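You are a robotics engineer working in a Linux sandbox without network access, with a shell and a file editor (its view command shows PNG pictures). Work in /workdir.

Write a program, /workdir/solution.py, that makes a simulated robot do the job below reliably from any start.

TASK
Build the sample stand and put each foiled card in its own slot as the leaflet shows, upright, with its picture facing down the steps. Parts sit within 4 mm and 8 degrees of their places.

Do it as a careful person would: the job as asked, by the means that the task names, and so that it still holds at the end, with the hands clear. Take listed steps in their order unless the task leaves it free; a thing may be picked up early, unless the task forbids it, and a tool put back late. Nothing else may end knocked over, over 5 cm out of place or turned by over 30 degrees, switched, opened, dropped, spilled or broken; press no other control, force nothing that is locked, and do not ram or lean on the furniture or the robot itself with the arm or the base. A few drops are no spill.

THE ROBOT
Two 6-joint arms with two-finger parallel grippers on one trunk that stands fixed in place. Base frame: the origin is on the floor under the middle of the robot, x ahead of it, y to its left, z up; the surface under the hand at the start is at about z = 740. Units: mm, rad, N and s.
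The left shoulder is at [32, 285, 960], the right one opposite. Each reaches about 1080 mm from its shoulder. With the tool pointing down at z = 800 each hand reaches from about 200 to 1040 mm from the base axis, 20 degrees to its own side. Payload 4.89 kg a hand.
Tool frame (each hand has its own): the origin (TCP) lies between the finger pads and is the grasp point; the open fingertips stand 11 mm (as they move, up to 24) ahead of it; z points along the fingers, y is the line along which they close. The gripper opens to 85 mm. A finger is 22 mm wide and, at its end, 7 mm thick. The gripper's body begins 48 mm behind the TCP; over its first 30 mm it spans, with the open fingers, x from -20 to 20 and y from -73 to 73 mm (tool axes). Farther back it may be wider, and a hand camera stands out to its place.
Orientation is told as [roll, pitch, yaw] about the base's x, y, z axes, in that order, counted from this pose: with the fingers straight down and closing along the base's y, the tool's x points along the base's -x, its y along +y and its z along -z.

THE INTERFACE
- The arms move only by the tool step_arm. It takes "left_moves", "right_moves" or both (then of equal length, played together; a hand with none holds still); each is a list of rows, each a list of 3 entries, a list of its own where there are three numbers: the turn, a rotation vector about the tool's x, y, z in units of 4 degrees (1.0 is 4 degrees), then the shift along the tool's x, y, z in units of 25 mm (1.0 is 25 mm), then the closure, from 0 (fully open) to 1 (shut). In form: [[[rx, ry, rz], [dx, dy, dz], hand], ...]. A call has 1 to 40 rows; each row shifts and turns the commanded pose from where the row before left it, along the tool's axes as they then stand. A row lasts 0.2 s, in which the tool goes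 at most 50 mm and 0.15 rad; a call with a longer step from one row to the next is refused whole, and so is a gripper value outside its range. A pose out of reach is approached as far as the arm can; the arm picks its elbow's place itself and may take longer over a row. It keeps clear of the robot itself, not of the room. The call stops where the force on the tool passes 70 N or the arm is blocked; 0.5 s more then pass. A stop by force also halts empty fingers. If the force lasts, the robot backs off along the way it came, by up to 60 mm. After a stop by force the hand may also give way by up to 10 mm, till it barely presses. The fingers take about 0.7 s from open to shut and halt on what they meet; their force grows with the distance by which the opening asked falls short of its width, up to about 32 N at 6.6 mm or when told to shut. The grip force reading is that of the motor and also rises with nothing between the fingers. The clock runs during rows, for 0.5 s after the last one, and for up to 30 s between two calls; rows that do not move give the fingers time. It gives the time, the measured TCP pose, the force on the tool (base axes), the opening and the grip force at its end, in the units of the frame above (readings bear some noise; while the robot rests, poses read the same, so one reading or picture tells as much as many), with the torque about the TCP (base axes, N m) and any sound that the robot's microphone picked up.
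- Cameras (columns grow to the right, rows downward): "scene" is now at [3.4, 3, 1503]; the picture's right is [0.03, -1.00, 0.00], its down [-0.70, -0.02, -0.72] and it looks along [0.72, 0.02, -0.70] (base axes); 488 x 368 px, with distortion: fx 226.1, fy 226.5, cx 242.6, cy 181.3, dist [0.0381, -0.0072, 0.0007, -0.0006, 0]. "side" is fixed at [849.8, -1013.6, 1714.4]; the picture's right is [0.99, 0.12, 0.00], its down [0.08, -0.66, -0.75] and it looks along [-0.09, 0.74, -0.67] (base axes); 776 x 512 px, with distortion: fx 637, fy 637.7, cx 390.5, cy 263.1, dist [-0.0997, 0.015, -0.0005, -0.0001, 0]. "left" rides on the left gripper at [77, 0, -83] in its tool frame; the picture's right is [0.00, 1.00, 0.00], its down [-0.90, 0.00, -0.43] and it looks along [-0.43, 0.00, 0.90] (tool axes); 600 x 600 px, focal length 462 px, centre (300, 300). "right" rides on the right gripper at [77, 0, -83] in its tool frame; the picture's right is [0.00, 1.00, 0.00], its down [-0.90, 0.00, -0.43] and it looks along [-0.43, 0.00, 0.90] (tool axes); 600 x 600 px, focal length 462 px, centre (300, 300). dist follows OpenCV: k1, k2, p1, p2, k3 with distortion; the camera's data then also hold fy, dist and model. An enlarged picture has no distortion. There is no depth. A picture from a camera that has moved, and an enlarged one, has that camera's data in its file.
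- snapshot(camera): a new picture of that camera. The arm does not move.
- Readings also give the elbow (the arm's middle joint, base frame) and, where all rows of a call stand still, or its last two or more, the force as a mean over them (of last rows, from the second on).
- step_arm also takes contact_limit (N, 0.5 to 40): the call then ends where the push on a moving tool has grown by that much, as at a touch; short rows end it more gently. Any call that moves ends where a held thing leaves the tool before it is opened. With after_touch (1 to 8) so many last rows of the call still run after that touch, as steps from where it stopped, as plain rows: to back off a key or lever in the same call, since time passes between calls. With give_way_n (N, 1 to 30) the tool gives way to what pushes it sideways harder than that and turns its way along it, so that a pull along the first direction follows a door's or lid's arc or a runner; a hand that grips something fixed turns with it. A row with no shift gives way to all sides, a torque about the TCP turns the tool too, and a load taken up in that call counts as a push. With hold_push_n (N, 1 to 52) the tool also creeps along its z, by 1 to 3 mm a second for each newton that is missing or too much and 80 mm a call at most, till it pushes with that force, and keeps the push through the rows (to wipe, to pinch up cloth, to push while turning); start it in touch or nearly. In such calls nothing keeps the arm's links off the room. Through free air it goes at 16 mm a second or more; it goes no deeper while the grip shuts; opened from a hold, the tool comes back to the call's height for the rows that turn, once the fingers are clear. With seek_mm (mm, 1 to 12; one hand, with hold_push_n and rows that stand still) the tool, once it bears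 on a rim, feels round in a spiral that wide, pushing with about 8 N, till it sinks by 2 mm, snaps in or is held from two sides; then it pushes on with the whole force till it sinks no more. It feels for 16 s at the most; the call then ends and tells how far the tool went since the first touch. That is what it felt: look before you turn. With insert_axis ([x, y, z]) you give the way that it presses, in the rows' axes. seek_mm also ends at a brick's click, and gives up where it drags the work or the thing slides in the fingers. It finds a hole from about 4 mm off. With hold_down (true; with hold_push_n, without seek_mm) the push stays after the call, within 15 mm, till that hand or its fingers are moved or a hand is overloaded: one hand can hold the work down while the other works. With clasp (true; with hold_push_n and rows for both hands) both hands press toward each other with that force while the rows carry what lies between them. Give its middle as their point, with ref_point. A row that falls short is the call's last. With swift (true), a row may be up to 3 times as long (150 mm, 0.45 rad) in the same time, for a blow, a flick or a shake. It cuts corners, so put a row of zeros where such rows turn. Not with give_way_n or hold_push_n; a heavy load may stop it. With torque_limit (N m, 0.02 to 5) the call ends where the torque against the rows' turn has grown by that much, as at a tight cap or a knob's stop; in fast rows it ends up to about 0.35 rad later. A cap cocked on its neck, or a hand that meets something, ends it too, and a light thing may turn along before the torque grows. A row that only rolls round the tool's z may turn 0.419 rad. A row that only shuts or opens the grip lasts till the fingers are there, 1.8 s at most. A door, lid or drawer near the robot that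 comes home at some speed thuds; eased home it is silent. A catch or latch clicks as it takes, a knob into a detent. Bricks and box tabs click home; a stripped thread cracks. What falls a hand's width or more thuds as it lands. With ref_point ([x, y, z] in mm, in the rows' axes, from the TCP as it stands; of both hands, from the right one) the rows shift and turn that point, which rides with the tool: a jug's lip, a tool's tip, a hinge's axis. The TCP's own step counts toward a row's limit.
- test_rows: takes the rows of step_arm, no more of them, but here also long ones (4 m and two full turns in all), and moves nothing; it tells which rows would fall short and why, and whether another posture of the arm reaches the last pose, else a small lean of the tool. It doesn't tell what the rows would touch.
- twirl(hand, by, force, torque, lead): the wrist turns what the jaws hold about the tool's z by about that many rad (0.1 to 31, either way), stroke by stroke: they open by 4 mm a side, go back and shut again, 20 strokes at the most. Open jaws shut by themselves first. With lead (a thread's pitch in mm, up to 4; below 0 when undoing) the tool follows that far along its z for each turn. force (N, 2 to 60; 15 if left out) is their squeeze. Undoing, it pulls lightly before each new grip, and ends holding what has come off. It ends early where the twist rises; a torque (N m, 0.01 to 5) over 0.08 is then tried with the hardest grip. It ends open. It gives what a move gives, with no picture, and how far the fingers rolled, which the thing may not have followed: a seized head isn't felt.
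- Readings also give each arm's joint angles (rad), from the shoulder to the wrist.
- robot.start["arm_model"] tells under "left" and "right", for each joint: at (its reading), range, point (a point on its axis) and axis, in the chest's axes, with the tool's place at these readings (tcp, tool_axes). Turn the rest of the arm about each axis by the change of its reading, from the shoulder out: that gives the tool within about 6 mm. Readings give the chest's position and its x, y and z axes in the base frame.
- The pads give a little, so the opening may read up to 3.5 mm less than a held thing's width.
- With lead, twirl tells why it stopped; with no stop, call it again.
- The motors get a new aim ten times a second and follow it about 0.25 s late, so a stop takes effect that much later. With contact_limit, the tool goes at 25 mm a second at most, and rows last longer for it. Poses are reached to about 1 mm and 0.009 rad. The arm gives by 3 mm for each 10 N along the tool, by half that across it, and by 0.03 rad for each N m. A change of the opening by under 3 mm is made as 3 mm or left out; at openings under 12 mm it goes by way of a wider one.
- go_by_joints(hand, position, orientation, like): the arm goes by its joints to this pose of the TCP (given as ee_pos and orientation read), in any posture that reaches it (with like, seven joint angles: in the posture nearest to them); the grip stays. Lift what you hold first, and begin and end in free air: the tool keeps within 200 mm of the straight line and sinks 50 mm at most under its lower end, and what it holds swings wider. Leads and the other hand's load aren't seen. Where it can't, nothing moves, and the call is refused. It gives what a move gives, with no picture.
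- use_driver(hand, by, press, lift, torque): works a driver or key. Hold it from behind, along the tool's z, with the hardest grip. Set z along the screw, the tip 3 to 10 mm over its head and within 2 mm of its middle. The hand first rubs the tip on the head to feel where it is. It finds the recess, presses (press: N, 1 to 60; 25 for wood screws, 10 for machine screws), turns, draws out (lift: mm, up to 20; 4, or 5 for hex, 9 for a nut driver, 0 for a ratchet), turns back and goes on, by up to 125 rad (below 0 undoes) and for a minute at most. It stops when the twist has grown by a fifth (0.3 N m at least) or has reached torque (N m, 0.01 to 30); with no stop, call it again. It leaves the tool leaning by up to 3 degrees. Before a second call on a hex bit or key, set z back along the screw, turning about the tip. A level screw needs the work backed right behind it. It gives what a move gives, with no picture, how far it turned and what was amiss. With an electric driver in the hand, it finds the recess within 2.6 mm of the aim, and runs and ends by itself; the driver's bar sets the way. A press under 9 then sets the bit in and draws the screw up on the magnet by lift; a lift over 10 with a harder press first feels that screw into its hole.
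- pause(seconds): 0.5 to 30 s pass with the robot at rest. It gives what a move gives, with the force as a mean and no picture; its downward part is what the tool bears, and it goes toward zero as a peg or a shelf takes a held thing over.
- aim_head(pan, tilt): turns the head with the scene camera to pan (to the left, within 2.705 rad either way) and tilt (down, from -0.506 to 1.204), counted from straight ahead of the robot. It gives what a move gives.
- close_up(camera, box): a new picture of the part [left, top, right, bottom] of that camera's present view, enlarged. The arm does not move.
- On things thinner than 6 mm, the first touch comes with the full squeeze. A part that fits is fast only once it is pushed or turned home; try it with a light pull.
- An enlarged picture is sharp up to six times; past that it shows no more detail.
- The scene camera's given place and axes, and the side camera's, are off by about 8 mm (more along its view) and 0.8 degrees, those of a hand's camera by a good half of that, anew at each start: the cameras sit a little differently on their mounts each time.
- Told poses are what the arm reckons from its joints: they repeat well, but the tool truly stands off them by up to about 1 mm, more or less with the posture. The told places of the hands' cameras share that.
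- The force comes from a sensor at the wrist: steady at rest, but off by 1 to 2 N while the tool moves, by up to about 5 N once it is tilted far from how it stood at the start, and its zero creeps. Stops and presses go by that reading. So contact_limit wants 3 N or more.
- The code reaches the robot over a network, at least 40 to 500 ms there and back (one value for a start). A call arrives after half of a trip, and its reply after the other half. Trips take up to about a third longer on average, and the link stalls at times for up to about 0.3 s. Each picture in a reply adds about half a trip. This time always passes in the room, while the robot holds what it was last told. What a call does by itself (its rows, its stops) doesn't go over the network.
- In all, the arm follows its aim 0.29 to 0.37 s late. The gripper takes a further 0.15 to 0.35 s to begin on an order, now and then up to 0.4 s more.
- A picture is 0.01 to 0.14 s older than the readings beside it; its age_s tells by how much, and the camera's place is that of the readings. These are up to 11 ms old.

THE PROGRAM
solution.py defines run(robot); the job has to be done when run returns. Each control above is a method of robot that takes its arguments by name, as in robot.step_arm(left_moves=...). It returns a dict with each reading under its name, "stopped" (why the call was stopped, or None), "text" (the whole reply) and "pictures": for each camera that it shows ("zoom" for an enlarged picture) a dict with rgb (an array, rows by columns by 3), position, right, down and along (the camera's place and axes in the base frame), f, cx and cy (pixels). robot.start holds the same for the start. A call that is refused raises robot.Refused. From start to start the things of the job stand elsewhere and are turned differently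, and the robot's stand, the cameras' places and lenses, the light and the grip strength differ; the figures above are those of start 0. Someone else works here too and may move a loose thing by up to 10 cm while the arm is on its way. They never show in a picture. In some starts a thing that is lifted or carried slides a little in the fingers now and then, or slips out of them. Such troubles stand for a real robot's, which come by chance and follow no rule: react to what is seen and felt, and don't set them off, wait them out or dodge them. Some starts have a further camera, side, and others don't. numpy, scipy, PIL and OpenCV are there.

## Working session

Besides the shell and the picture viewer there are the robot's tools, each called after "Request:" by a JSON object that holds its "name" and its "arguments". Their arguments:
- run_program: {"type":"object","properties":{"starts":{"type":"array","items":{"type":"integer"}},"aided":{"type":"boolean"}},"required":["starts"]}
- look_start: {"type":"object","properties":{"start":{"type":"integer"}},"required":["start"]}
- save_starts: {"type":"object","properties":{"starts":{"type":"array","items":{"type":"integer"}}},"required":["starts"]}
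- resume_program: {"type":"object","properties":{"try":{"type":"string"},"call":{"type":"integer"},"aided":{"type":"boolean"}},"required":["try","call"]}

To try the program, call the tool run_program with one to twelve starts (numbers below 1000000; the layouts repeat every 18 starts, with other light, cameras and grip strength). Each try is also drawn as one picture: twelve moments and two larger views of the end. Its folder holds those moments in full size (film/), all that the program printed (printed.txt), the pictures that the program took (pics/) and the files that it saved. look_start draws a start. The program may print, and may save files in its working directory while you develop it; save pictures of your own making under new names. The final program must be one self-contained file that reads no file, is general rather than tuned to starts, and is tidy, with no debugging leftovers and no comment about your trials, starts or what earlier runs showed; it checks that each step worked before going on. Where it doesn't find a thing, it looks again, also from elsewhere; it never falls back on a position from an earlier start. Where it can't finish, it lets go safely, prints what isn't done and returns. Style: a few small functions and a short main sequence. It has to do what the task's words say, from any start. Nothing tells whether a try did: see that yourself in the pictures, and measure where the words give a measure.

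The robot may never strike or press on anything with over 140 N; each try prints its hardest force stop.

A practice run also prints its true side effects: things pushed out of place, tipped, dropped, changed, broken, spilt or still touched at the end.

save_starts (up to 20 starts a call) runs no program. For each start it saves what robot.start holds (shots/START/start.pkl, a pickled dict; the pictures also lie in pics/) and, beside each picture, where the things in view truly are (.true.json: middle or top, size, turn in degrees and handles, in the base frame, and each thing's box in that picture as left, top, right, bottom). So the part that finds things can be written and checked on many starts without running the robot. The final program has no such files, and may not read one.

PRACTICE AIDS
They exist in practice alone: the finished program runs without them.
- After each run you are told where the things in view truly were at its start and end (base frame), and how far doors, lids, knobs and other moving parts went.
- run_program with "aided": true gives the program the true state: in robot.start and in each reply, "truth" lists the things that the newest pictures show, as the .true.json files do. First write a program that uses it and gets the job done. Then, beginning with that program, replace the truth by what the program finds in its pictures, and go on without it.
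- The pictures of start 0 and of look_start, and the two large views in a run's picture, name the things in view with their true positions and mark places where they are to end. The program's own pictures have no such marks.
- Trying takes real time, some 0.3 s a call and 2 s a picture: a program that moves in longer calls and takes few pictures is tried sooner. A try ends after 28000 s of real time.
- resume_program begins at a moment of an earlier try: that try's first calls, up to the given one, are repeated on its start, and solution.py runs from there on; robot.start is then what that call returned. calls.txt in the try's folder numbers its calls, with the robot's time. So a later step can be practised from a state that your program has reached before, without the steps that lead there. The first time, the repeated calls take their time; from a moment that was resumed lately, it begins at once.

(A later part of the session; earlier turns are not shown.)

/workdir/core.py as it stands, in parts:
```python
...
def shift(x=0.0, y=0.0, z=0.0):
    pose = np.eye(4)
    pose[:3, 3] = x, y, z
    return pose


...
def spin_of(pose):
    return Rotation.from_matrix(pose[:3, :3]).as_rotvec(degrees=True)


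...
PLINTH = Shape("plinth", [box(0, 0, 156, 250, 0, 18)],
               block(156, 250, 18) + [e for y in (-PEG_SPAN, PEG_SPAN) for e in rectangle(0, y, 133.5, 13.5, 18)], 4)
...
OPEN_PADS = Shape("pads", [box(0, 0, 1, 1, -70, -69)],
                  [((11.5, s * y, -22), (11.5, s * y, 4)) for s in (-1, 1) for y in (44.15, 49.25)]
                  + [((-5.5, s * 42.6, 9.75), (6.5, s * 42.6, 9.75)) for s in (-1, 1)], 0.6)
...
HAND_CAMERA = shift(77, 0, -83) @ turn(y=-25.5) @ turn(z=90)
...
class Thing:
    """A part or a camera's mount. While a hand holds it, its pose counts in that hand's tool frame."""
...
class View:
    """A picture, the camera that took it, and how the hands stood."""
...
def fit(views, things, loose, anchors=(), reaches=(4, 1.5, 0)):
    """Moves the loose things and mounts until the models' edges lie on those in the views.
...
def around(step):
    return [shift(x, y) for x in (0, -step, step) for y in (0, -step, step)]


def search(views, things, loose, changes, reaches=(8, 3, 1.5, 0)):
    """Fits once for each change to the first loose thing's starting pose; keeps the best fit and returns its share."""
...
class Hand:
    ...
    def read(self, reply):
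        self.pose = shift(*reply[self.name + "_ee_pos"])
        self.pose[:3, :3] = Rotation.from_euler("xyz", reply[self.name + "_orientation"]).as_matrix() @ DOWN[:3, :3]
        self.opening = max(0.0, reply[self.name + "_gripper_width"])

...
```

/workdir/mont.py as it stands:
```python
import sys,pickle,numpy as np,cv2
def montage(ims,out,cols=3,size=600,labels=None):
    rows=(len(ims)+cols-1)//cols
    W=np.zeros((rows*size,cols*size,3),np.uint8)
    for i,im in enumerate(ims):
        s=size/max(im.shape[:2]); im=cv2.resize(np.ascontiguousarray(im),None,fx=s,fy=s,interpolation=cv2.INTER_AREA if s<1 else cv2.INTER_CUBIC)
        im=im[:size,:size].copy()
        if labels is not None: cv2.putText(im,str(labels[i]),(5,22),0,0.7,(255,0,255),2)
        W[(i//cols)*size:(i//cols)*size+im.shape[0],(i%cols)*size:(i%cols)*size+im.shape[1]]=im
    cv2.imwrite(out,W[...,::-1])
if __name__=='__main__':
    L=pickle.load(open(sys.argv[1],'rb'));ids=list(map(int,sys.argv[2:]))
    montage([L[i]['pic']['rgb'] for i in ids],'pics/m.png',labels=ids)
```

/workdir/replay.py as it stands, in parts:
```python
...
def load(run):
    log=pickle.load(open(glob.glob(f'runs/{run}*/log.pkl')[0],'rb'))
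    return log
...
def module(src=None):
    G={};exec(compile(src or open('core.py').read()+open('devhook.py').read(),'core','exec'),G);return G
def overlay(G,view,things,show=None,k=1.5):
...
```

Request:
{"name": "run_program", "arguments": {"starts": [7000,7001,7002,7003,7004,7005,7006,7007,7008,7009,7010,7011]}}

```text
start 7000: the program ran to its end; ended at 1096 s after 514 calls; force stops 0; side effects: none; picture: runs/062_start7000/film.png
truly, at the start (base frame, mm): stepped cheek middle [720.0, 305.0, 798.0], turned -90.0 degrees; stepped cheek middle [886.0, 305.0, 798.0], turned -90.0 degrees; card rail middle [803.0, 240.0, 761.0], turned 0.0 degrees; flower sample middle [753.0, -333.0, 789.0], turned -90.0 degrees; star sample middle [853.0, -247.0, 789.0], turned -90.0 degrees; wreath sample middle [703.0, -247.0, 789.0], turned -90.0 degrees; card rail middle [803.0, 185.0, 761.0], turned 0.0 degrees; star sample middle [803.0, -333.0, 789.0], turned -90.0 degrees; wreath sample middle [903.0, -247.0, 789.0], turned -90.0 degrees; flower sample middle [703.0, -333.0, 789.0], turned -90.0 degrees; card rail middle [803.0, 130.0, 761.0], turned 0.0 degrees; wreath sample middle [803.0, -247.0, 789.0], turned -90.0 degrees; flower sample middle [753.0, -247.0, 789.0], turned -90.0 degrees; star sample middle [853.0, -333.0, 789.0], turned -90.0 degrees; stand plinth middle [813.0, -45.0, 761.0], turned -90.0 degrees; work board middle [803.0, -25.0, 752.0], turned -90.0 degrees
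truly, at the end (base frame, mm): stepped cheek middle [813.0, -150.0, 806.0], turned -90.0 degrees; stepped cheek middle [813.0, 60.0, 806.0], turned -90.0 degrees; card rail middle [768.0, -46.0, 799.0], turned 90.0 degrees; flower sample middle [768.0, 18.0, 833.0], turned -90.0 degrees; star sample middle [767.0, -45.0, 833.0], turned -90.0 degrees; wreath sample middle [769.0, -110.0, 833.0], turned -90.0 degrees; card rail middle [812.0, -44.0, 825.0], turned -90.0 degrees; star sample middle [813.0, 19.0, 859.0], turned -90.0 degrees; wreath sample middle [954.0, -201.0, 756.0], turned -116.0 degrees; flower sample middle [815.0, -108.0, 859.0], turned -90.0 degrees; card rail middle [857.0, -45.0, 851.0], turned 90.0 degrees; wreath sample middle [855.0, 18.0, 885.0], turned -90.0 degrees; flower sample middle [857.0, -45.0, 885.0], turned -90.0 degrees; star sample middle [856.0, -109.0, 885.0], turned -90.0 degrees; folded blue t-shirt middle [824.0, 475.0, 771.0], turned -89.0 degrees; folded blue t-shirt middle [823.0, 467.0, 750.0], turned -91.0 degrees
Setback: the right hand was stopped: stopped in row 5 (right hand): the held thing left the tool; the commanded pose is now the measured one.
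Setback: the right hand was stopped: stopped in row 5 (right hand): the held thing left the tool; the commanded pose is now the measured one.
Setback: the cream wreath card of step 2 is not in sight or out of reach.
Setback: the cream wreath card of step 2 is not in sight or out of reach.
Setback: the cream wreath card of step 2 is not in sight or out of reach.
Setback: the cream wreath card of step 2 is not in sight or out of reach.
Setback: the cream wreath card of step 2 is not in sight or out of reach.
Setback: the cream wreath card of step 2 is not in sight or out of reach.
Not done: cream wreath card of step 2

start 7001: the program ran to its end; ended at 352 s after 145 calls; force stops 0; side effects: none; picture: runs/062_start7001/film.png
truly, at the start (base frame, mm): stepped cheek middle [720.0, 305.0, 798.0], turned -90.0 degrees; stepped cheek middle [886.0, 305.0, 798.0], turned -90.0 degrees; card rail middle [789.0, 228.0, 761.0], turned -1.0 degrees; flower sample middle [753.0, -333.0, 789.0], turned -90.0 degrees; star sample middle [853.0, -247.0, 789.0], turned -90.0 degrees; wreath sample middle [703.0, -247.0, 789.0], turned -90.0 degrees; card rail middle [803.0, 185.0, 761.0], turned 0.0 degrees; star sample middle [803.0, -333.0, 789.0], turned -90.0 degrees; wreath sample middle [903.0, -247.0, 789.0], turned -90.0 degrees; flower sample middle [703.0, -333.0, 789.0], turned -90.0 degrees; card rail middle [742.0, 137.0, 761.0], turned -173.0 degrees; wreath sample middle [803.0, -247.0, 789.0], turned -90.0 degrees; flower sample middle [753.0, -247.0, 789.0], turned -90.0 degrees; star sample middle [853.0, -333.0, 789.0], turned -90.0 degrees; work board middle [803.0, -25.0, 752.0], turned -90.0 degrees; stand plinth middle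 [813.0, -45.0, 761.0], turned -90.0 degrees
truly, at the end (base frame, mm): stepped cheek middle [720.0, 305.0, 798.0], turned -90.0 degrees; stepped cheek middle [886.0, 305.0, 798.0], turned -90.0 degrees; card rail middle [789.0, 228.0, 761.0], turned -1.0 degrees; flower sample middle [753.0, -333.0, 789.0], turned -90.0 degrees; star sample middle [853.0, -247.0, 789.0], turned -90.0 degrees; wreath sample middle [703.0, -247.0, 789.0], turned -90.0 degrees; card rail middle [803.0, 185.0, 761.0], turned 0.0 degrees; star sample middle [803.0, -333.0, 789.0], turned -90.0 degrees; wreath sample middle [903.0, -247.0, 789.0], turned -90.0 degrees; flower sample middle [703.0, -333.0, 789.0], turned -90.0 degrees; card rail middle [742.0, 137.0, 761.0], turned -173.0 degrees; wreath sample middle [803.0, -247.0, 789.0], turned -90.0 degrees; flower sample middle [753.0, -247.0, 789.0], turned -90.0 degrees; star sample middle [853.0, -333.0, 789.0], turned -90.0 degrees; folded blue t-shirt middle [824.0, 475.0, 771.0], turned -89.0 degrees; folded blue t-shirt middle [823.0, 466.0, 750.0], turned -91.0 degrees
Setback: the plinth was not recognised.
Setback: the plinth was not recognised.
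Setback: the rack of cards was not recognised.
Setback: the plinth was not recognised.
Setback: the plinth was not recognised.
Setback: the plinth was not recognised.
Not done: right cheek, left cheek, rail of step 1, rail of step 2, rail of step 3, cream flower card of step 1, blue star card of step 1, black wreath card of step 1, black star card of step 2, cream wreath card of step 2, blue flower card of step 2, blue wreath card of step 3, black flower card of step 3, cream star card of step 3

start 7002: the program ran to its end; ended at 660 s after 351 calls; force stops 0; side effects: none; picture: runs/062_start7002/film.png
truly, at the start (base frame, mm): stepped cheek middle [720.0, 305.0, 798.0], turned -90.0 degrees; stepped cheek middle [886.0, 305.0, 798.0], turned -90.0 degrees; card rail middle [803.0, 240.0, 761.0], turned 0.0 degrees; flower sample middle [753.0, -333.0, 789.0], turned -90.0 degrees; star sample middle [853.0, -247.0, 789.0], turned -90.0 degrees; wreath sample middle [703.0, -247.0, 789.0], turned -90.0 degrees; card rail middle [680.0, -39.0, 761.0], turned -86.0 degrees; star sample middle [803.0, -333.0, 789.0], turned -90.0 degrees; wreath sample middle [903.0, -247.0, 789.0], turned -90.0 degrees; flower sample middle [703.0, -333.0, 789.0], turned -90.0 degrees; card rail middle [803.0, 130.0, 761.0], turned 0.0 degrees; wreath sample middle [803.0, -247.0, 789.0], turned -90.0 degrees; flower sample middle [753.0, -247.0, 789.0], turned -90.0 degrees; star sample middle [853.0, -333.0, 789.0], turned -90.0 degrees; stand plinth middle [813.0, -45.0, 761.0], turned -90.0 degrees; folded blue t-shirt middle [824.0, 475.0, 771.0], turned -89.0 degrees
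truly, at the end (base frame, mm): stepped cheek middle [813.0, -150.0, 806.0], turned -90.0 degrees; stepped cheek middle [813.0, 60.0, 806.0], turned -90.0 degrees; card rail middle [813.0, -45.0, 825.0], turned -90.0 degrees; flower sample middle [770.0, 19.0, 833.0], turned -90.0 degrees; star sample middle [770.0, -45.0, 833.0], turned -90.0 degrees; wreath sample middle [767.0, -109.0, 833.0], turned -90.0 degrees; card rail middle [770.0, -45.0, 799.0], turned 90.0 degrees; star sample middle [813.0, 19.0, 859.0], turned -90.0 degrees; wreath sample middle [812.0, -45.0, 859.0], turned -90.0 degrees; flower sample middle [813.0, -108.0, 859.0], turned -89.0 degrees; card rail middle [857.0, -45.0, 851.0], turned 90.0 degrees; wreath sample middle [857.0, 19.0, 885.0], turned -90.0 degrees; flower sample middle [860.0, -45.0, 885.0], turned -90.0 degrees; star sample middle [860.0, -109.0, 885.0], turned -90.0 degrees; folded blue t-shirt middle [824.0, 475.0, 771.0], turned -89.0 degrees; folded blue t-shirt middle [823.0, 467.0, 750.0], turned -91.0 degrees
The stand is built and all nine cards are in their slots.

start 7003: the program ran to its end; ended at 781 s after 381 calls; force stops 0; side effects: none; picture: runs/062_start7003/film.png
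truly, at the start (base frame, mm): stepped cheek middle [720.0, 355.0, 798.0], turned -90.0 degrees; stepped cheek middle [886.0, 355.0, 798.0], turned -90.0 degrees; card rail middle [803.0, 290.0, 761.0], turned 0.0 degrees; flower sample middle [753.0, -283.0, 789.0], turned -90.0 degrees; star sample middle [853.0, -197.0, 789.0], turned -90.0 degrees; wreath sample middle [703.0, -197.0, 789.0], turned -90.0 degrees; card rail middle [803.0, 235.0, 761.0], turned 0.0 degrees; star sample middle [803.0, -283.0, 789.0], turned -90.0 degrees; wreath sample middle [903.0, -197.0, 789.0], turned -90.0 degrees; flower sample middle [703.0, -283.0, 789.0], turned -90.0 degrees; card rail middle [676.0, 45.0, 761.0], turned 80.0 degrees; wreath sample middle [803.0, -197.0, 789.0], turned -90.0 degrees; flower sample middle [753.0, -197.0, 789.0], turned -90.0 degrees; star sample middle [853.0, -283.0, 789.0], turned -90.0 degrees
truly, at the end (base frame, mm): stepped cheek middle [813.0, -100.0, 806.0], turned -90.0 degrees; stepped cheek middle [813.0, 110.0, 806.0], turned -90.0 degrees; card rail middle [858.0, 4.0, 851.0], turned -90.0 degrees; flower sample middle [770.0, 69.0, 833.0], turned -90.0 degrees; star sample middle [768.0, 5.0, 833.0], turned -90.0 degrees; wreath sample middle [769.0, -60.0, 833.0], turned -90.0 degrees; card rail middle [813.0, 5.0, 825.0], turned 90.0 degrees; star sample middle [813.0, 69.0, 859.0], turned -90.0 degrees; wreath sample middle [814.0, 5.0, 859.0], turned -90.0 degrees; flower sample middle [813.0, -58.0, 859.0], turned -90.0 degrees; card rail middle [769.0, 4.0, 799.0], turned 90.0 degrees; wreath sample middle [858.0, 69.0, 885.0], turned -90.0 degrees; flower sample middle [859.0, 5.0, 885.0], turned -90.0 degrees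; star sample middle [858.0, -60.0, 885.0], turned -90.0 degrees; folded blue t-shirt middle [824.0, 525.0, 771.0], turned -89.0 degrees; folded blue t-shirt middle [823.0, 516.0, 750.0], turned -91.0 degrees
Setback: the rail is not where it was.
The stand is built and all nine cards are in their slots.

start 7004: the program ran to its end; ended at 863 s after 370 calls; force stops 0; side effects: none; picture: runs/062_start7004/film.png
truly, at the start (base frame, mm): stepped cheek middle [770.0, 305.0, 798.0], turned -90.0 degrees; stepped cheek middle [936.0, 305.0, 798.0], turned -90.0 degrees; card rail middle [853.0, 240.0, 761.0], turned 0.0 degrees; flower sample middle [803.0, -333.0, 789.0], turned -90.0 degrees; star sample middle [903.0, -247.0, 789.0], turned -90.0 degrees; wreath sample middle [753.0, -247.0, 789.0], turned -90.0 degrees; card rail middle [804.0, 183.0, 761.0], turned -2.0 degrees; star sample middle [853.0, -333.0, 789.0], turned -90.0 degrees; wreath sample middle [953.0, -247.0, 789.0], turned -90.0 degrees; flower sample middle [753.0, -333.0, 789.0], turned -90.0 degrees; card rail middle [853.0, 130.0, 761.0], turned 0.0 degrees; wreath sample middle [853.0, -247.0, 789.0], turned -90.0 degrees; flower sample middle [803.0, -247.0, 789.0], turned -90.0 degrees; star sample middle [903.0, -333.0, 789.0], turned -90.0 degrees; work board middle [853.0, -25.0, 752.0], turned -90.0 degrees; stand plinth middle [863.0, -45.0, 761.0], turned -90.0 degrees
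truly, at the end (base frame, mm): stepped cheek middle [863.0, -150.0, 806.0], turned -90.0 degrees; stepped cheek middle [863.0, 60.0, 806.0], turned -90.0 degrees; card rail middle [908.0, -45.0, 851.0], turned 90.0 degrees; flower sample middle [819.0, 19.0, 833.0], turned -89.0 degrees; star sample middle [819.0, -45.0, 833.0], turned -90.0 degrees; wreath sample middle [819.0, -109.0, 833.0], turned -90.0 degrees; card rail middle [819.0, -45.0, 799.0], turned -90.0 degrees; star sample middle [866.0, 18.0, 859.0], turned -90.0 degrees; wreath sample middle [865.0, -46.0, 859.0], turned -90.0 degrees; flower sample middle [866.0, -110.0, 859.0], turned -90.0 degrees; card rail middle [864.0, -46.0, 825.0], turned 90.0 degrees; wreath sample middle [908.0, 19.0, 885.0], turned -90.0 degrees; flower sample middle [908.0, -45.0, 885.0], turned -90.0 degrees; star sample middle [908.0, -109.0, 885.0], turned -90.0 degrees; folded blue t-shirt middle [874.0, 475.0, 771.0], turned -89.0 degrees; folded blue t-shirt middle [873.0, 466.0, 750.0], turned -91.0 degrees
Setback: the rail is not where it was.
The stand is built and all nine cards are in their slots.

start 7005: the program ran to its end; ended at 640 s after 352 calls; force stops 0; side effects: none; picture: runs/062_start7005/film.png
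truly, at the start (base frame, mm): stepped cheek middle [720.0, 305.0, 798.0], turned -90.0 degrees; stepped cheek middle [886.0, 305.0, 798.0], turned -90.0 degrees; card rail middle [803.0, 240.0, 761.0], turned 0.0 degrees; flower sample middle [753.0, -333.0, 789.0], turned -90.0 degrees; star sample middle [853.0, -247.0, 789.0], turned -90.0 degrees; wreath sample middle [703.0, -247.0, 789.0], turned -90.0 degrees; card rail middle [803.0, 185.0, 761.0], turned 0.0 degrees; star sample middle [803.0, -333.0, 789.0], turned -90.0 degrees; wreath sample middle [903.0, -247.0, 789.0], turned -90.0 degrees; flower sample middle [703.0, -333.0, 789.0], turned -90.0 degrees; card rail middle [657.0, 28.0, 761.0], turned -78.0 degrees; wreath sample middle [803.0, -247.0, 789.0], turned -90.0 degrees; flower sample middle [753.0, -247.0, 789.0], turned -90.0 degrees; star sample middle [853.0, -333.0, 789.0], turned -90.0 degrees; folded blue t-shirt middle [824.0, 475.0, 771.0], turned -89.0 degrees; folded blue t-shirt middle [823.0, 466.0, 750.0], turned -91.0 degrees
truly, at the end (base frame, mm): stepped cheek middle [813.0, -150.0, 806.0], turned -90.0 degrees; stepped cheek middle [813.0, 60.0, 806.0], turned -90.0 degrees; card rail middle [813.0, -45.0, 825.0], turned -90.0 degrees; flower sample middle [769.0, 18.0, 833.0], turned -90.0 degrees; star sample middle [769.0, -45.0, 833.0], turned -90.0 degrees; wreath sample middle [770.0, -109.0, 833.0], turned -90.0 degrees; card rail middle [857.0, -46.0, 851.0], turned 90.0 degrees; star sample middle [813.0, 19.0, 859.0], turned -90.0 degrees; wreath sample middle [815.0, -44.0, 859.0], turned -90.0 degrees; flower sample middle [811.0, -109.0, 859.0], turned -90.0 degrees; card rail middle [769.0, -45.0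, 799.0], turned 90.0 degrees; wreath sample middle [857.0, 18.0, 885.0], turned -90.0 degrees; flower sample middle [857.0, -45.0, 885.0], turned -90.0 degrees; star sample middle [857.0, -109.0, 885.0], turned -89.0 degrees; folded blue t-shirt middle [824.0, 475.0, 771.0], turned -89.0 degrees; folded blue t-shirt middle [823.0, 466.0, 750.0], turned -91.0 degrees
The stand is built and all nine cards are in their slots.

start 7006: the program ran to its end; ended at 680 s after 356 calls; force stops 0; side effects: none; picture: runs/062_start7006/film.png
truly, at the start (base frame, mm): stepped cheek middle [720.0, 405.0, 798.0], turned -90.0 degrees; stepped cheek middle [886.0, 405.0, 798.0], turned -90.0 degrees; card rail middle [803.0, 340.0, 761.0], turned 0.0 degrees; flower sample middle [753.0, -233.0, 789.0], turned -90.0 degrees; star sample middle [853.0, -147.0, 789.0], turned -90.0 degrees; wreath sample middle [703.0, -147.0, 789.0], turned -90.0 degrees; card rail middle [803.0, 285.0, 761.0], turned 0.0 degrees; star sample middle [803.0, -233.0, 789.0], turned -90.0 degrees; wreath sample middle [903.0, -147.0, 789.0], turned -90.0 degrees; flower sample middle [703.0, -233.0, 789.0], turned -90.0 degrees; card rail middle [803.0, 230.0, 761.0], turned 0.0 degrees; wreath sample middle [803.0, -147.0, 789.0], turned -90.0 degrees; flower sample middle [753.0, -147.0, 789.0], turned -90.0 degrees; star sample middle [853.0, -233.0, 789.0], turned -90.0 degrees; stand plinth middle [813.0, 55.0, 761.0], turned -90.0 degrees; folded blue t-shirt middle [824.0, 575.0, 771.0], turned -89.0 degrees
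truly, at the end (base frame, mm): stepped cheek middle [812.0, -50.0, 806.0], turned -90.0 degrees; stepped cheek middle [813.0, 160.0, 806.0], turned -90.0 degrees; card rail middle [813.0, 54.0, 825.0], turned 90.0 degrees; flower sample middle [770.0, 118.0, 833.0], turned -90.0 degrees; star sample middle [765.0, 54.0, 833.0], turned -90.0 degrees; wreath sample middle [768.0, -10.0, 833.0], turned -91.0 degrees; card rail middle [856.0, 55.0, 851.0], turned -90.0 degrees; star sample middle [813.0, 118.0, 859.0], turned -90.0 degrees; wreath sample middle [813.0, 54.0, 859.0], turned -90.0 degrees; flower sample middle [810.0, -10.0, 859.0], turned -90.0 degrees; card rail middle [768.0, 54.0, 799.0], turned 90.0 degrees; wreath sample middle [856.0, 119.0, 885.0], turned -90.0 degrees; flower sample middle [857.0, 55.0, 885.0], turned -90.0 degrees; star sample middle [856.0, -9.0, 885.0], turned -90.0 degrees; folded blue t-shirt middle [824.0, 575.0, 771.0], turned -89.0 degrees; folded blue t-shirt middle [823.0, 566.0, 750.0], turned -91.0 degrees
The stand is built and all nine cards are in their slots.

start 7007: the program ran to its end; ended at 812 s after 383 calls; force stops 0; side effects: none; picture: runs/062_start7007/film.png
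truly, at the start (base frame, mm): stepped cheek middle [720.0, 305.0, 798.0], turned -90.0 degrees; stepped cheek middle [886.0, 305.0, 798.0], turned -90.0 degrees; card rail middle [908.0, 264.0, 761.0], turned 174.0 degrees; flower sample middle [753.0, -333.0, 789.0], turned -90.0 degrees; star sample middle [853.0, -247.0, 789.0], turned -90.0 degrees; wreath sample middle [703.0, -247.0, 789.0], turned -90.0 degrees; card rail middle [803.0, 185.0, 761.0], turned 0.0 degrees; star sample middle [803.0, -333.0, 789.0], turned -90.0 degrees; wreath sample middle [903.0, -247.0, 789.0], turned -90.0 degrees; flower sample middle [703.0, -333.0, 789.0], turned -90.0 degrees; card rail middle [803.0, 130.0, 761.0], turned 0.0 degrees; wreath sample middle [803.0, -247.0, 789.0], turned -90.0 degrees; flower sample middle [753.0, -247.0, 789.0], turned -90.0 degrees; star sample middle [853.0, -333.0, 789.0], turned -90.0 degrees
truly, at the end (base frame, mm): stepped cheek middle [813.0, -150.0, 806.0], turned -90.0 degrees; stepped cheek middle [813.0, 60.0, 806.0], turned -90.0 degrees; card rail middle [857.0, -45.0, 851.0], turned 90.0 degrees; flower sample middle [770.0, 18.0, 833.0], turned -90.0 degrees; star sample middle [769.0, -45.0, 833.0], turned -90.0 degrees; wreath sample middle [770.0, -110.0, 833.0], turned -91.0 degrees; card rail middle [814.0, -46.0, 825.0], turned -90.0 degrees; star sample middle [814.0, 18.0, 859.0], turned -90.0 degrees; wreath sample middle [814.0, -46.0, 859.0], turned -90.0 degrees; flower sample middle [814.0, -109.0, 859.0], turned -90.0 degrees; card rail middle [770.0, -46.0, 799.0], turned 90.0 degrees; wreath sample middle [857.0, 18.0, 885.0], turned -90.0 degrees; flower sample middle [859.0, -45.0, 885.0],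 turned -90.0 degrees; star sample middle [856.0, -110.0, 885.0], turned -90.0 degrees; folded blue t-shirt middle [824.0, 475.0, 771.0], turned -89.0 degrees; folded blue t-shirt middle [823.0, 467.0, 750.0], turned -91.0 degrees
Setback: the fingers met something beside the rail.
The stand is built and all nine cards are in their slots.

start 7008: the program ran to its end; ended at 817 s after 340 calls; force stops 0; side effects: none; picture: runs/062_start7008/film.png
truly, at the start (base frame, mm): stepped cheek middle [720.0, 255.0, 798.0], turned -90.0 degrees; stepped cheek middle [886.0, 255.0, 798.0], turned -90.0 degrees; card rail middle [803.0, 190.0, 761.0], turned 0.0 degrees; flower sample middle [753.0, -383.0, 789.0], turned -90.0 degrees; star sample middle [853.0, -297.0, 789.0], turned -90.0 degrees; wreath sample middle [703.0, -297.0, 789.0], turned -90.0 degrees; card rail middle [821.0, 139.0, 761.0], turned 177.0 degrees; star sample middle [803.0, -383.0, 789.0], turned -90.0 degrees; wreath sample middle [903.0, -297.0, 789.0], turned -90.0 degrees; flower sample middle [703.0, -383.0, 789.0], turned -90.0 degrees; card rail middle [803.0, 80.0, 761.0], turned 0.0 degrees; wreath sample middle [803.0, -297.0, 789.0], turned -90.0 degrees; flower sample middle [753.0, -297.0, 789.0], turned -90.0 degrees; star sample middle [853.0, -383.0, 789.0], turned -90.0 degrees; stand plinth middle [813.0, -95.0, 761.0], turned -90.0 degrees; work board middle [803.0, -75.0, 752.0], turned -90.0 degrees
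truly, at the end (base frame, mm): stepped cheek middle [813.0, -200.0, 806.0], turned -90.0 degrees; stepped cheek middle [813.0, 10.0, 806.0], turned -90.0 degrees; card rail middle [813.0, -95.0, 825.0], turned -90.0 degrees; flower sample middle [769.0, -32.0, 833.0], turned -90.0 degrees; star sample middle [769.0, -95.0, 833.0], turned -90.0 degrees; wreath sample middle [772.0, -160.0, 833.0], turned -90.0 degrees; card rail middle [857.0, -95.0, 851.0], turned -90.0 degrees; star sample middle [812.0, -30.0, 859.0], turned -90.0 degrees; wreath sample middle [813.0, -94.0, 859.0], turned -89.0 degrees; flower sample middle [813.0, -158.0, 859.0], turned -90.0 degrees; card rail middle [769.0, -96.0, 799.0], turned 90.0 degrees; wreath sample middle [856.0, -32.0, 885.0], turned -90.0 degrees; flower sample middle [859.0, -95.0, 885.0], turned -90.0 degrees; star sample middle [859.0, -159.0, 885.0], turned -90.0 degrees; folded blue t-shirt middle [824.0, 425.0, 771.0], turned -89.0 degrees; folded blue t-shirt middle [823.0, 416.0, 750.0], turned -91.0 degrees
The stand is built and all nine cards are in their slots.

start 7009: the program ran to its end; ended at 780 s after 338 calls; force stops 0; side effects: none; picture: runs/062_start7009/film.png
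truly, at the start (base frame, mm): stepped cheek middle [720.0, 305.0, 798.0], turned -90.0 degrees; stepped cheek middle [886.0, 305.0, 798.0], turned -90.0 degrees; card rail middle [803.0, 240.0, 761.0], turned 0.0 degrees; flower sample middle [753.0, -333.0, 789.0], turned -90.0 degrees; star sample middle [853.0, -247.0, 789.0], turned -90.0 degrees; wreath sample middle [703.0, -247.0, 789.0], turned -90.0 degrees; card rail middle [728.0, 185.0, 761.0], turned -11.0 degrees; star sample middle [803.0, -333.0, 789.0], turned -90.0 degrees; wreath sample middle [903.0, -247.0, 789.0], turned -90.0 degrees; flower sample middle [703.0, -333.0, 789.0], turned -90.0 degrees; card rail middle [803.0, 130.0, 761.0], turned 0.0 degrees; wreath sample middle [803.0, -247.0, 789.0], turned -90.0 degrees; flower sample middle [753.0, -247.0, 789.0], turned -90.0 degrees; star sample middle [853.0, -333.0, 789.0], turned -90.0 degrees; work board middle [803.0, -25.0, 752.0], turned -90.0 degrees; stand plinth middle [813.0, -45.0, 761.0], turned -90.0 degrees
truly, at the end (base frame, mm): stepped cheek middle [813.0, -150.0, 806.0], turned -90.0 degrees; stepped cheek middle [813.0, 60.0, 806.0], turned -90.0 degrees; card rail middle [813.0, -46.0, 825.0], turned -90.0 degrees; flower sample middle [767.0, 18.0, 833.0], turned -90.0 degrees; star sample middle [767.0, -45.0, 833.0], turned -90.0 degrees; wreath sample middle [767.0, -110.0, 833.0], turned -90.0 degrees; card rail middle [769.0, -46.0, 799.0], turned 90.0 degrees; star sample middle [813.0, 19.0, 859.0], turned -91.0 degrees; wreath sample middle [814.0, -46.0, 859.0], turned -90.0 degrees; flower sample middle [812.0, -109.0, 859.0], turned -91.0 degrees; card rail middle [857.0, -46.0, 851.0], turned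 90.0 degrees; wreath sample middle [857.0, 17.0, 885.0], turned -90.0 degrees; flower sample middle [857.0, -46.0, 885.0], turned -90.0 degrees; star sample middle [857.0, -110.0, 885.0], turned -90.0 degrees; folded blue t-shirt middle [824.0, 475.0, 771.0], turned -89.0 degrees; folded blue t-shirt middle [823.0, 466.0, 750.0], turned -91.0 degrees
The stand is built and all nine cards are in their slots.

start 7010: the program ran to its end; ended at 736 s after 355 calls; force stops 0; side effects: none; picture: runs/062_start7010/film.png
truly, at the start (base frame, mm): stepped cheek middle [720.0, 305.0, 798.0], turned -90.0 degrees; stepped cheek middle [886.0, 305.0, 798.0], turned -90.0 degrees; card rail middle [811.0, 201.0, 761.0], turned 158.0 degrees; flower sample middle [753.0, -333.0, 789.0], turned -90.0 degrees; star sample middle [853.0, -247.0, 789.0], turned -90.0 degrees; wreath sample middle [703.0, -247.0, 789.0], turned -90.0 degrees; card rail middle [976.0, 140.0, 757.0], turned -84.0 degrees; star sample middle [803.0, -333.0, 789.0], turned -90.0 degrees; wreath sample middle [903.0, -247.0, 789.0], turned -90.0 degrees; flower sample middle [703.0, -333.0, 789.0], turned -90.0 degrees; card rail middle [667.0, -76.0, 761.0], turned -70.0 degrees; wreath sample middle [803.0, -247.0, 789.0], turned -90.0 degrees; flower sample middle [753.0, -247.0, 789.0], turned -90.0 degrees; star sample middle [853.0, -333.0, 789.0], turned -90.0 degrees; work board middle [803.0, -25.0, 752.0], turned -90.0 degrees; stand plinth middle [813.0, -45.0, 761.0], turned -90.0 degrees
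truly, at the end (base frame, mm): stepped cheek middle [813.0, -150.0, 806.0], turned -90.0 degrees; stepped cheek middle [813.0, 60.0, 806.0], turned -90.0 degrees; card rail middle [856.0, -45.0, 851.0], turned 90.0 degrees; flower sample middle [771.0, 20.0, 833.0], turned -90.0 degrees; star sample middle [769.0, -44.0, 833.0], turned -90.0 degrees; wreath sample middle [767.0, -108.0, 833.0], turned -90.0 degrees; card rail middle [769.0, -44.0, 799.0], turned 90.0 degrees; star sample middle [811.0, 19.0, 859.0], turned -90.0 degrees; wreath sample middle [813.0, -45.0, 859.0], turned -90.0 degrees; flower sample middle [815.0, -109.0, 859.0], turned -90.0 degrees; card rail middle [814.0, -45.0, 825.0], turned 90.0 degrees; wreath sample middle [857.0, 18.0, 885.0], turned -90.0 degrees; flower sample middle [857.0, -45.0, 885.0], turned -90.0 degrees; star sample middle [856.0, -109.0, 885.0], turned -90.0 degrees; folded blue t-shirt middle [824.0, 475.0, 771.0], turned -89.0 degrees; folded blue t-shirt middle [823.0, 466.0, 750.0], turned -91.0 degrees
The stand is built and all nine cards are in their slots.

start 7011: the program ran to its end; ended at 771 s after 340 calls; force stops 0; side effects: none; picture: runs/062_start7011/film.png
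truly, at the start (base frame, mm): stepped cheek middle [720.0, 305.0, 798.0], turned -90.0 degrees; stepped cheek middle [886.0, 305.0, 798.0], turned -90.0 degrees; card rail middle [803.0, 240.0, 761.0], turned 0.0 degrees; flower sample middle [753.0, -333.0, 789.0], turned -90.0 degrees; star sample middle [853.0, -247.0, 789.0], turned -90.0 degrees; wreath sample middle [703.0, -247.0, 789.0], turned -90.0 degrees; card rail middle [803.0, 185.0, 761.0], turned 0.0 degrees; star sample middle [803.0, -333.0, 789.0], turned -90.0 degrees; wreath sample middle [903.0, -247.0, 789.0], turned -90.0 degrees; flower sample middle [703.0, -333.0, 789.0], turned -90.0 degrees; card rail middle [803.0, 130.0, 761.0], turned 0.0 degrees; wreath sample middle [803.0, -247.0, 789.0], turned -90.0 degrees; flower sample middle [753.0, -247.0, 789.0], turned -90.0 degrees; star sample middle [853.0, -333.0, 789.0], turned -90.0 degrees; folded blue t-shirt middle [824.0, 475.0, 771.0], turned -89.0 degrees; stand plinth middle [813.0, -45.0, 761.0], turned -90.0 degrees
truly, at the end (base frame, mm): stepped cheek middle [813.0, -150.0, 806.0], turned -90.0 degrees; stepped cheek middle [812.0, 60.0, 806.0], turned -90.0 degrees; card rail middle [856.0, -44.0, 851.0], turned -90.0 degrees; flower sample middle [768.0, 18.0, 833.0], turned -90.0 degrees; star sample middle [769.0, -46.0, 833.0], turned -90.0 degrees; wreath sample middle [769.0, -109.0, 833.0], turned -90.0 degrees; card rail middle [769.0, -45.0, 799.0], turned 90.0 degrees; star sample middle [812.0, 18.0, 859.0], turned -90.0 degrees; wreath sample middle [813.0, -45.0, 859.0], turned -90.0 degrees; flower sample middle [815.0, -109.0, 859.0], turned -90.0 degrees; card rail middle [812.0, -45.0, 825.0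], turned 90.0 degrees; wreath sample middle [856.0, 19.0, 885.0], turned -90.0 degrees; flower sample middle [856.0, -43.0, 885.0], turned -90.0 degrees; star sample middle [855.0, -108.0, 885.0], turned -90.0 degrees; folded blue t-shirt middle [824.0, 475.0, 771.0], turned -89.0 degrees; folded blue t-shirt middle [823.0, 467.0, 750.0], turned -91.0 degrees
The stand is built and all nine cards are in their slots.
```

```bash
cd /workdir; ls runs/062_start7001 runs/062_start7001/pics | head -70; head -40 runs/062_start7001/calls.txt | cut -c1-160; cat tsv.py; cat replay.py
```

```text
runs/062_start7001:
calls.txt
film
film.png
pics
printed.txt
solution.py

runs/062_start7001/pics:
000_left.json
000_left.png
000_right.json
000_right.png
000_scene.json
000_scene.png
000_side.json
000_side.png
004_zoom.json
004_zoom.png
007_left.json
007_left.png
009_left.json
009_left.png
012_left.json
012_left.png
015_left.json
015_left.png
017_left.json
017_left.png
021_right.json
021_right.png
024_right.json
024_right.png
026_right.json
026_right.png
033_zoom.json
033_zoom.png
036_right.json
036_right.png
040_left.json
040_left.png
043_left.json
043_left.png
045_left.json
045_left.png
048_left.json
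048_left.png
050_left.json
050_left.png
054_right.json
054_right.png
057_right.json
057_right.png
059_right.json
059_right.png
066_zoom.json
066_zoom.png
068_left.json
068_left.png
071_left.json
071_left.png
073_left.json
073_left.png
076_left.json
076_left.png
078_left.json
078_left.png
082_right.json
082_right.png
084_right.json
1 2.9 s step_arm
2 5.5 s step_arm
3 5.7 s close_up
4 10.7 s step_arm
5 10.8 s snapshot
6 14.7 s step_arm
7 14.8 s snapshot
8 18.9 s step_arm
9 19.1 s snapshot
10 26.1 s step_arm
11 26.3 s snapshot
12 28.7 s step_arm
13 28.9 s snapshot
14 31.8 s step_arm
15 36.0 s step_arm
16 36.1 s snapshot
17 40.2 s step_arm
18 40.4 s snapshot
19 44.4 s step_arm
20 44.6 s snapshot
21 49.8 s step_arm
22 53.8 s step_arm
23 55.4 s step_arm
24 56.9 s step_arm
25 57.1 s close_up
26 62.2 s step_arm
27 62.3 s snapshot
28 68.0 s step_arm
29 72.4 s step_arm
30 72.6 s snapshot
31 76.7 s step_arm
32 76.8 s snapshot
33 80.7 s step_arm
34 80.9 s snapshot
35 88.6 s step_arm
36 88.8 s snapshot
37 91.3 s step_arm
38 91.4 s snapshot
39 94.3 s step_arm
40 98.3 s step_arm
"""tsv.py RUN: caches the survey's views"""
import sys,io,contextlib
from replay import *
cv2.setNumThreads(1)
for run in sys.argv[1:]:
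    G=module(open('core.py').read());rb=Replay(load(run))
    def fl(bench,views):
        T=lambda t:dict(shape=t.shape.name,pose=t.pose,label=t.label)
        V=[dict(rgb=v.rgb.astype(np.uint8),f=v.focal,c=v.centre,base=v.base,mount=v.mount.pose,grippers=v.grippers) for v in views]
        pickle.dump((V,[T(t) for t in bench.things],{}),open(f'sv/{run}.pkl','wb'));raise End
    G['find_lacking']=fl
    try:G['survey'](G['Bench'](rb))
    except End:pass
"""replay.py RUN [fit numbers to draw]: runs core.py on the recorded replies"""
import sys,pickle,glob,numpy as np,cv2
from mont import montage
class End(BaseException): pass
def load(run):
    log=pickle.load(open(glob.glob(f'runs/{run}*/log.pkl')[0],'rb'))
    return log
def dec(r):
    r=dict(r)
    if 'pictures' in r: r['pictures']={c:{**p,'rgb':cv2.imdecode(p['rgb'],1)} for c,p in r['pictures'].items()}
    return r
class Replay:
    Refused=ValueError
    def __init__(s,log,stop=10**9): s.all=log;s.log=[log[0]];s.start=dec(log[0][2]);s.stop=stop
    def __getattr__(s,name):
        def call(**k):
            i=len(s.log)
            if i>=len(s.all) or i>s.stop or s.all[i][0]!=name: print('replay ends at',i,name);raise End
            s.log.append(s.all[i]);return dec(s.all[i][2])
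        return call
def module(src=None):
    G={};exec(compile(src or open('core.py').read()+open('devhook.py').read(),'core','exec'),G);return G
def overlay(G,view,things,show=None,k=1.5):
    im=cv2.resize(view.rgb.astype(np.uint8),None,fx=k,fy=k,interpolation=cv2.INTER_CUBIC)
    sight=G['clear_edges'](view,things)
    for t in things:
        if len(sight[t])==0 or (show is not None and t not in show):continue
        _,px,_=G['edge_lines'](view,t,sight[t]);m=G['match_edges'](view,t,sight[t],0)
        ok=set(m[0][abs(G['edge_terms'](view,t,m,[])[0])<1])
        for i,u in zip(sight[t],px):
            cv2.circle(im,tuple((((u+.5)*k-.5)*16).astype(int).tolist()),14,(0,255,0) if i in ok else (255,0,0),-1,cv2.LINE_AA,4)
    return im
if __name__=='__main__':
    own='-own' in sys.argv
    args=[a for a in sys.argv[1:] if a!='-own']
    G=module(open(glob.glob(f'runs/{args[0]}*/solution.py')[0]).read() if own else None);want=list(map(int,args[1:]));ims={}
    rb=Replay(load(args[0]),max(want) if want else 10**9);G['_cur'][0]=rb
    def hook(views,things,loose,anchors,out):
        n=len(rb.log)-1
        if n in want: ims[n]=[overlay(G,v,things,list(out)) for v in views]
    G['_FITHOOK'][0]=hook
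    try:G['_run'](rb)
    except End:pass
    finally:
        if ims: montage([i for n in ims for i in ims[n]],'pics/m.png',min(3,sum(map(len,ims.values()))),660,[n for n in ims for i in ims[n]])
```

View /workdir/runs/062_start7001/film.png

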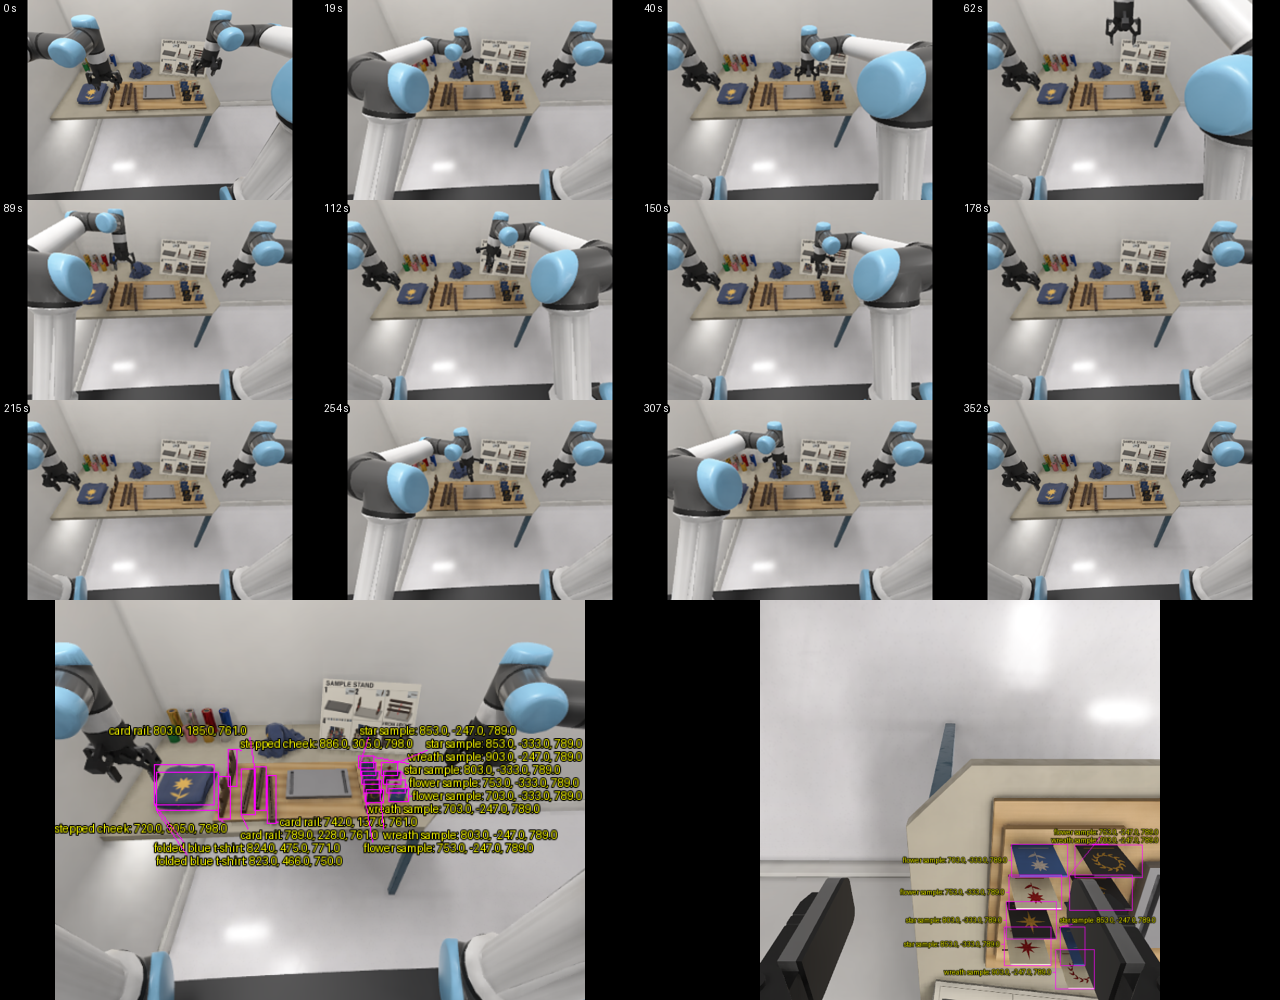

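```bash
cd /workdir && cat runs/062_start7001/pics/021_right.json; ls runs/062_start7001/pics/*.png | xargs -n1 basename | tr '\n' ' '; cat > t7001.py <<'E'
import sys,json,glob,io,contextlib
from replay import *
np.set_printoptions(precision=2,suppress=True,linewidth=170)
G=module(open('core.py').read());globals().update({k:v for k,v in G.items() if not k.startswith('__')})
class H:
    def __init__(s,name): s.name=name;s.mount=Thing(None,HAND_CAMERA);s.opening=85.2;s.pose=np.eye(4)
def pic(run,n):
    f=glob.glob(f'runs/{run}/pics/{n:03d}_*.png')[0];j=json.load(open(f[:-4]+'.json'));j['rgb']=cv2.imread(f)[...,::-1]
    c=shift(*j['position']);c[:3,:3]=Rotation.from_matrix(np.c_[j['right'],j['down'],j['along']]).as_matrix();return j,c
def hview(run,n,hand):
    j,c=pic(run,n);hand.pose=c@inv(HAND_CAMERA);return View(j,hand.pose,hand.mount,[hand])
def cal(views,hand,P):
    plinth,pads=Thing(PLINTH,P),Thing(OPEN_PADS,np.eye(4),hand);hand.mount.pose=HAND_CAMERA
    loose={plinth:(30,30,0.01,0.02,0.02,4),hand.mount:(4,4,6,0.6,0.6,0.6)}
    a=search(views,[plinth],loose,around(24),(20,12,6,3));b=search(views,[plinth],loose,around(7),(6,3,1.5,0))
    loose={plinth:(3,3,1,0.02,0.02,1),hand.mount:(2,2,2,0.4,0.4,0.4)}
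    r=fit(views,[plinth,pads],loose,[pads],(4,2,1,0));d=inv(HAND_CAMERA)@hand.mount.pose
    print(hand.name,'%.2f %.2f'%(a,b),'plinth %.2f pads %.2f'%(r[plinth],r[pads]),plinth.pose[:3,3],'mount',d[:3,3],spin_of(d),flush=True)
    return plinth,pads
if __name__=='__main__':
    ims=[]
    for name,ns in (('left',(7,9,12)),('right',(21,24,26)),('right',(54,57,59))):
        h=H(name);V=[hview('062_start7001',n,h) for n in ns];pl,pads=cal(V,h,shift(813,-45,752))
        if ns[0]<30: ims+=[overlay(G,v,[pl,pads]) for v in V]
    montage(ims,'pics/m.png',3,660)
E
python3 t7001.py
```

```text
{"position": [760.9, -241.9, 1055.1], "right": [-1.0, -0.0036, 0.0004], "down": [-0.003, 0.9008, 0.4343], "along": [-0.0018, 0.4342, -0.9008], "f": 461.5, "cx": 300.0, "cy": 300.0, "age_s": 0.032}000_left.png 000_right.png 000_scene.png 000_side.png 004_zoom.png 007_left.png 009_left.png 012_left.png 015_left.png 017_left.png 021_right.png 024_right.png 026_right.png 033_zoom.png 036_right.png 040_left.png 043_left.png 045_left.png 048_left.png 050_left.png 054_right.png 057_right.png 059_right.png 066_zoom.png 068_left.png 071_left.png 073_left.png 076_left.png 078_left.png 082_right.png 084_right.png 087_right.png 089_right.png 092_right.png 098_zoom.png 100_right.png 104_left.png 106_left.png 109_left.png 111_left.png 113_left.png 117_right.png 119_right.png 122_right.png 128_zoom.png 130_left.png 132_left.png 135_left.png 137_left.png 139_left.png 143_right.png 145_right.png 147_right.png 153_zoom.png 155_right.png 159_left.png 161_left.png 163_left.png 165_left.png 168_left.png 171_right.png 173_right.png 176_right.png left 0.95 0.95 plinth 0.94 pads 0.98 [813.06 -44.61 751.57] mount [-1.05  5.25 -2.59] [ 0.6 -0.1  0.2]
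right 0.68 0.68 plinth 0.69 pads 0.23 [817.34 -37.11 752.53] mount [ 2.92  0.34 -1.43] [ 0.76  0.51 -1.1 ]
right 0.69 0.69 plinth 0.69 pads 0.23 [817.86 -37.38 753.07] mount [ 3.69  1.16 -1.96] [ 0.83  0.41 -0.88]
```

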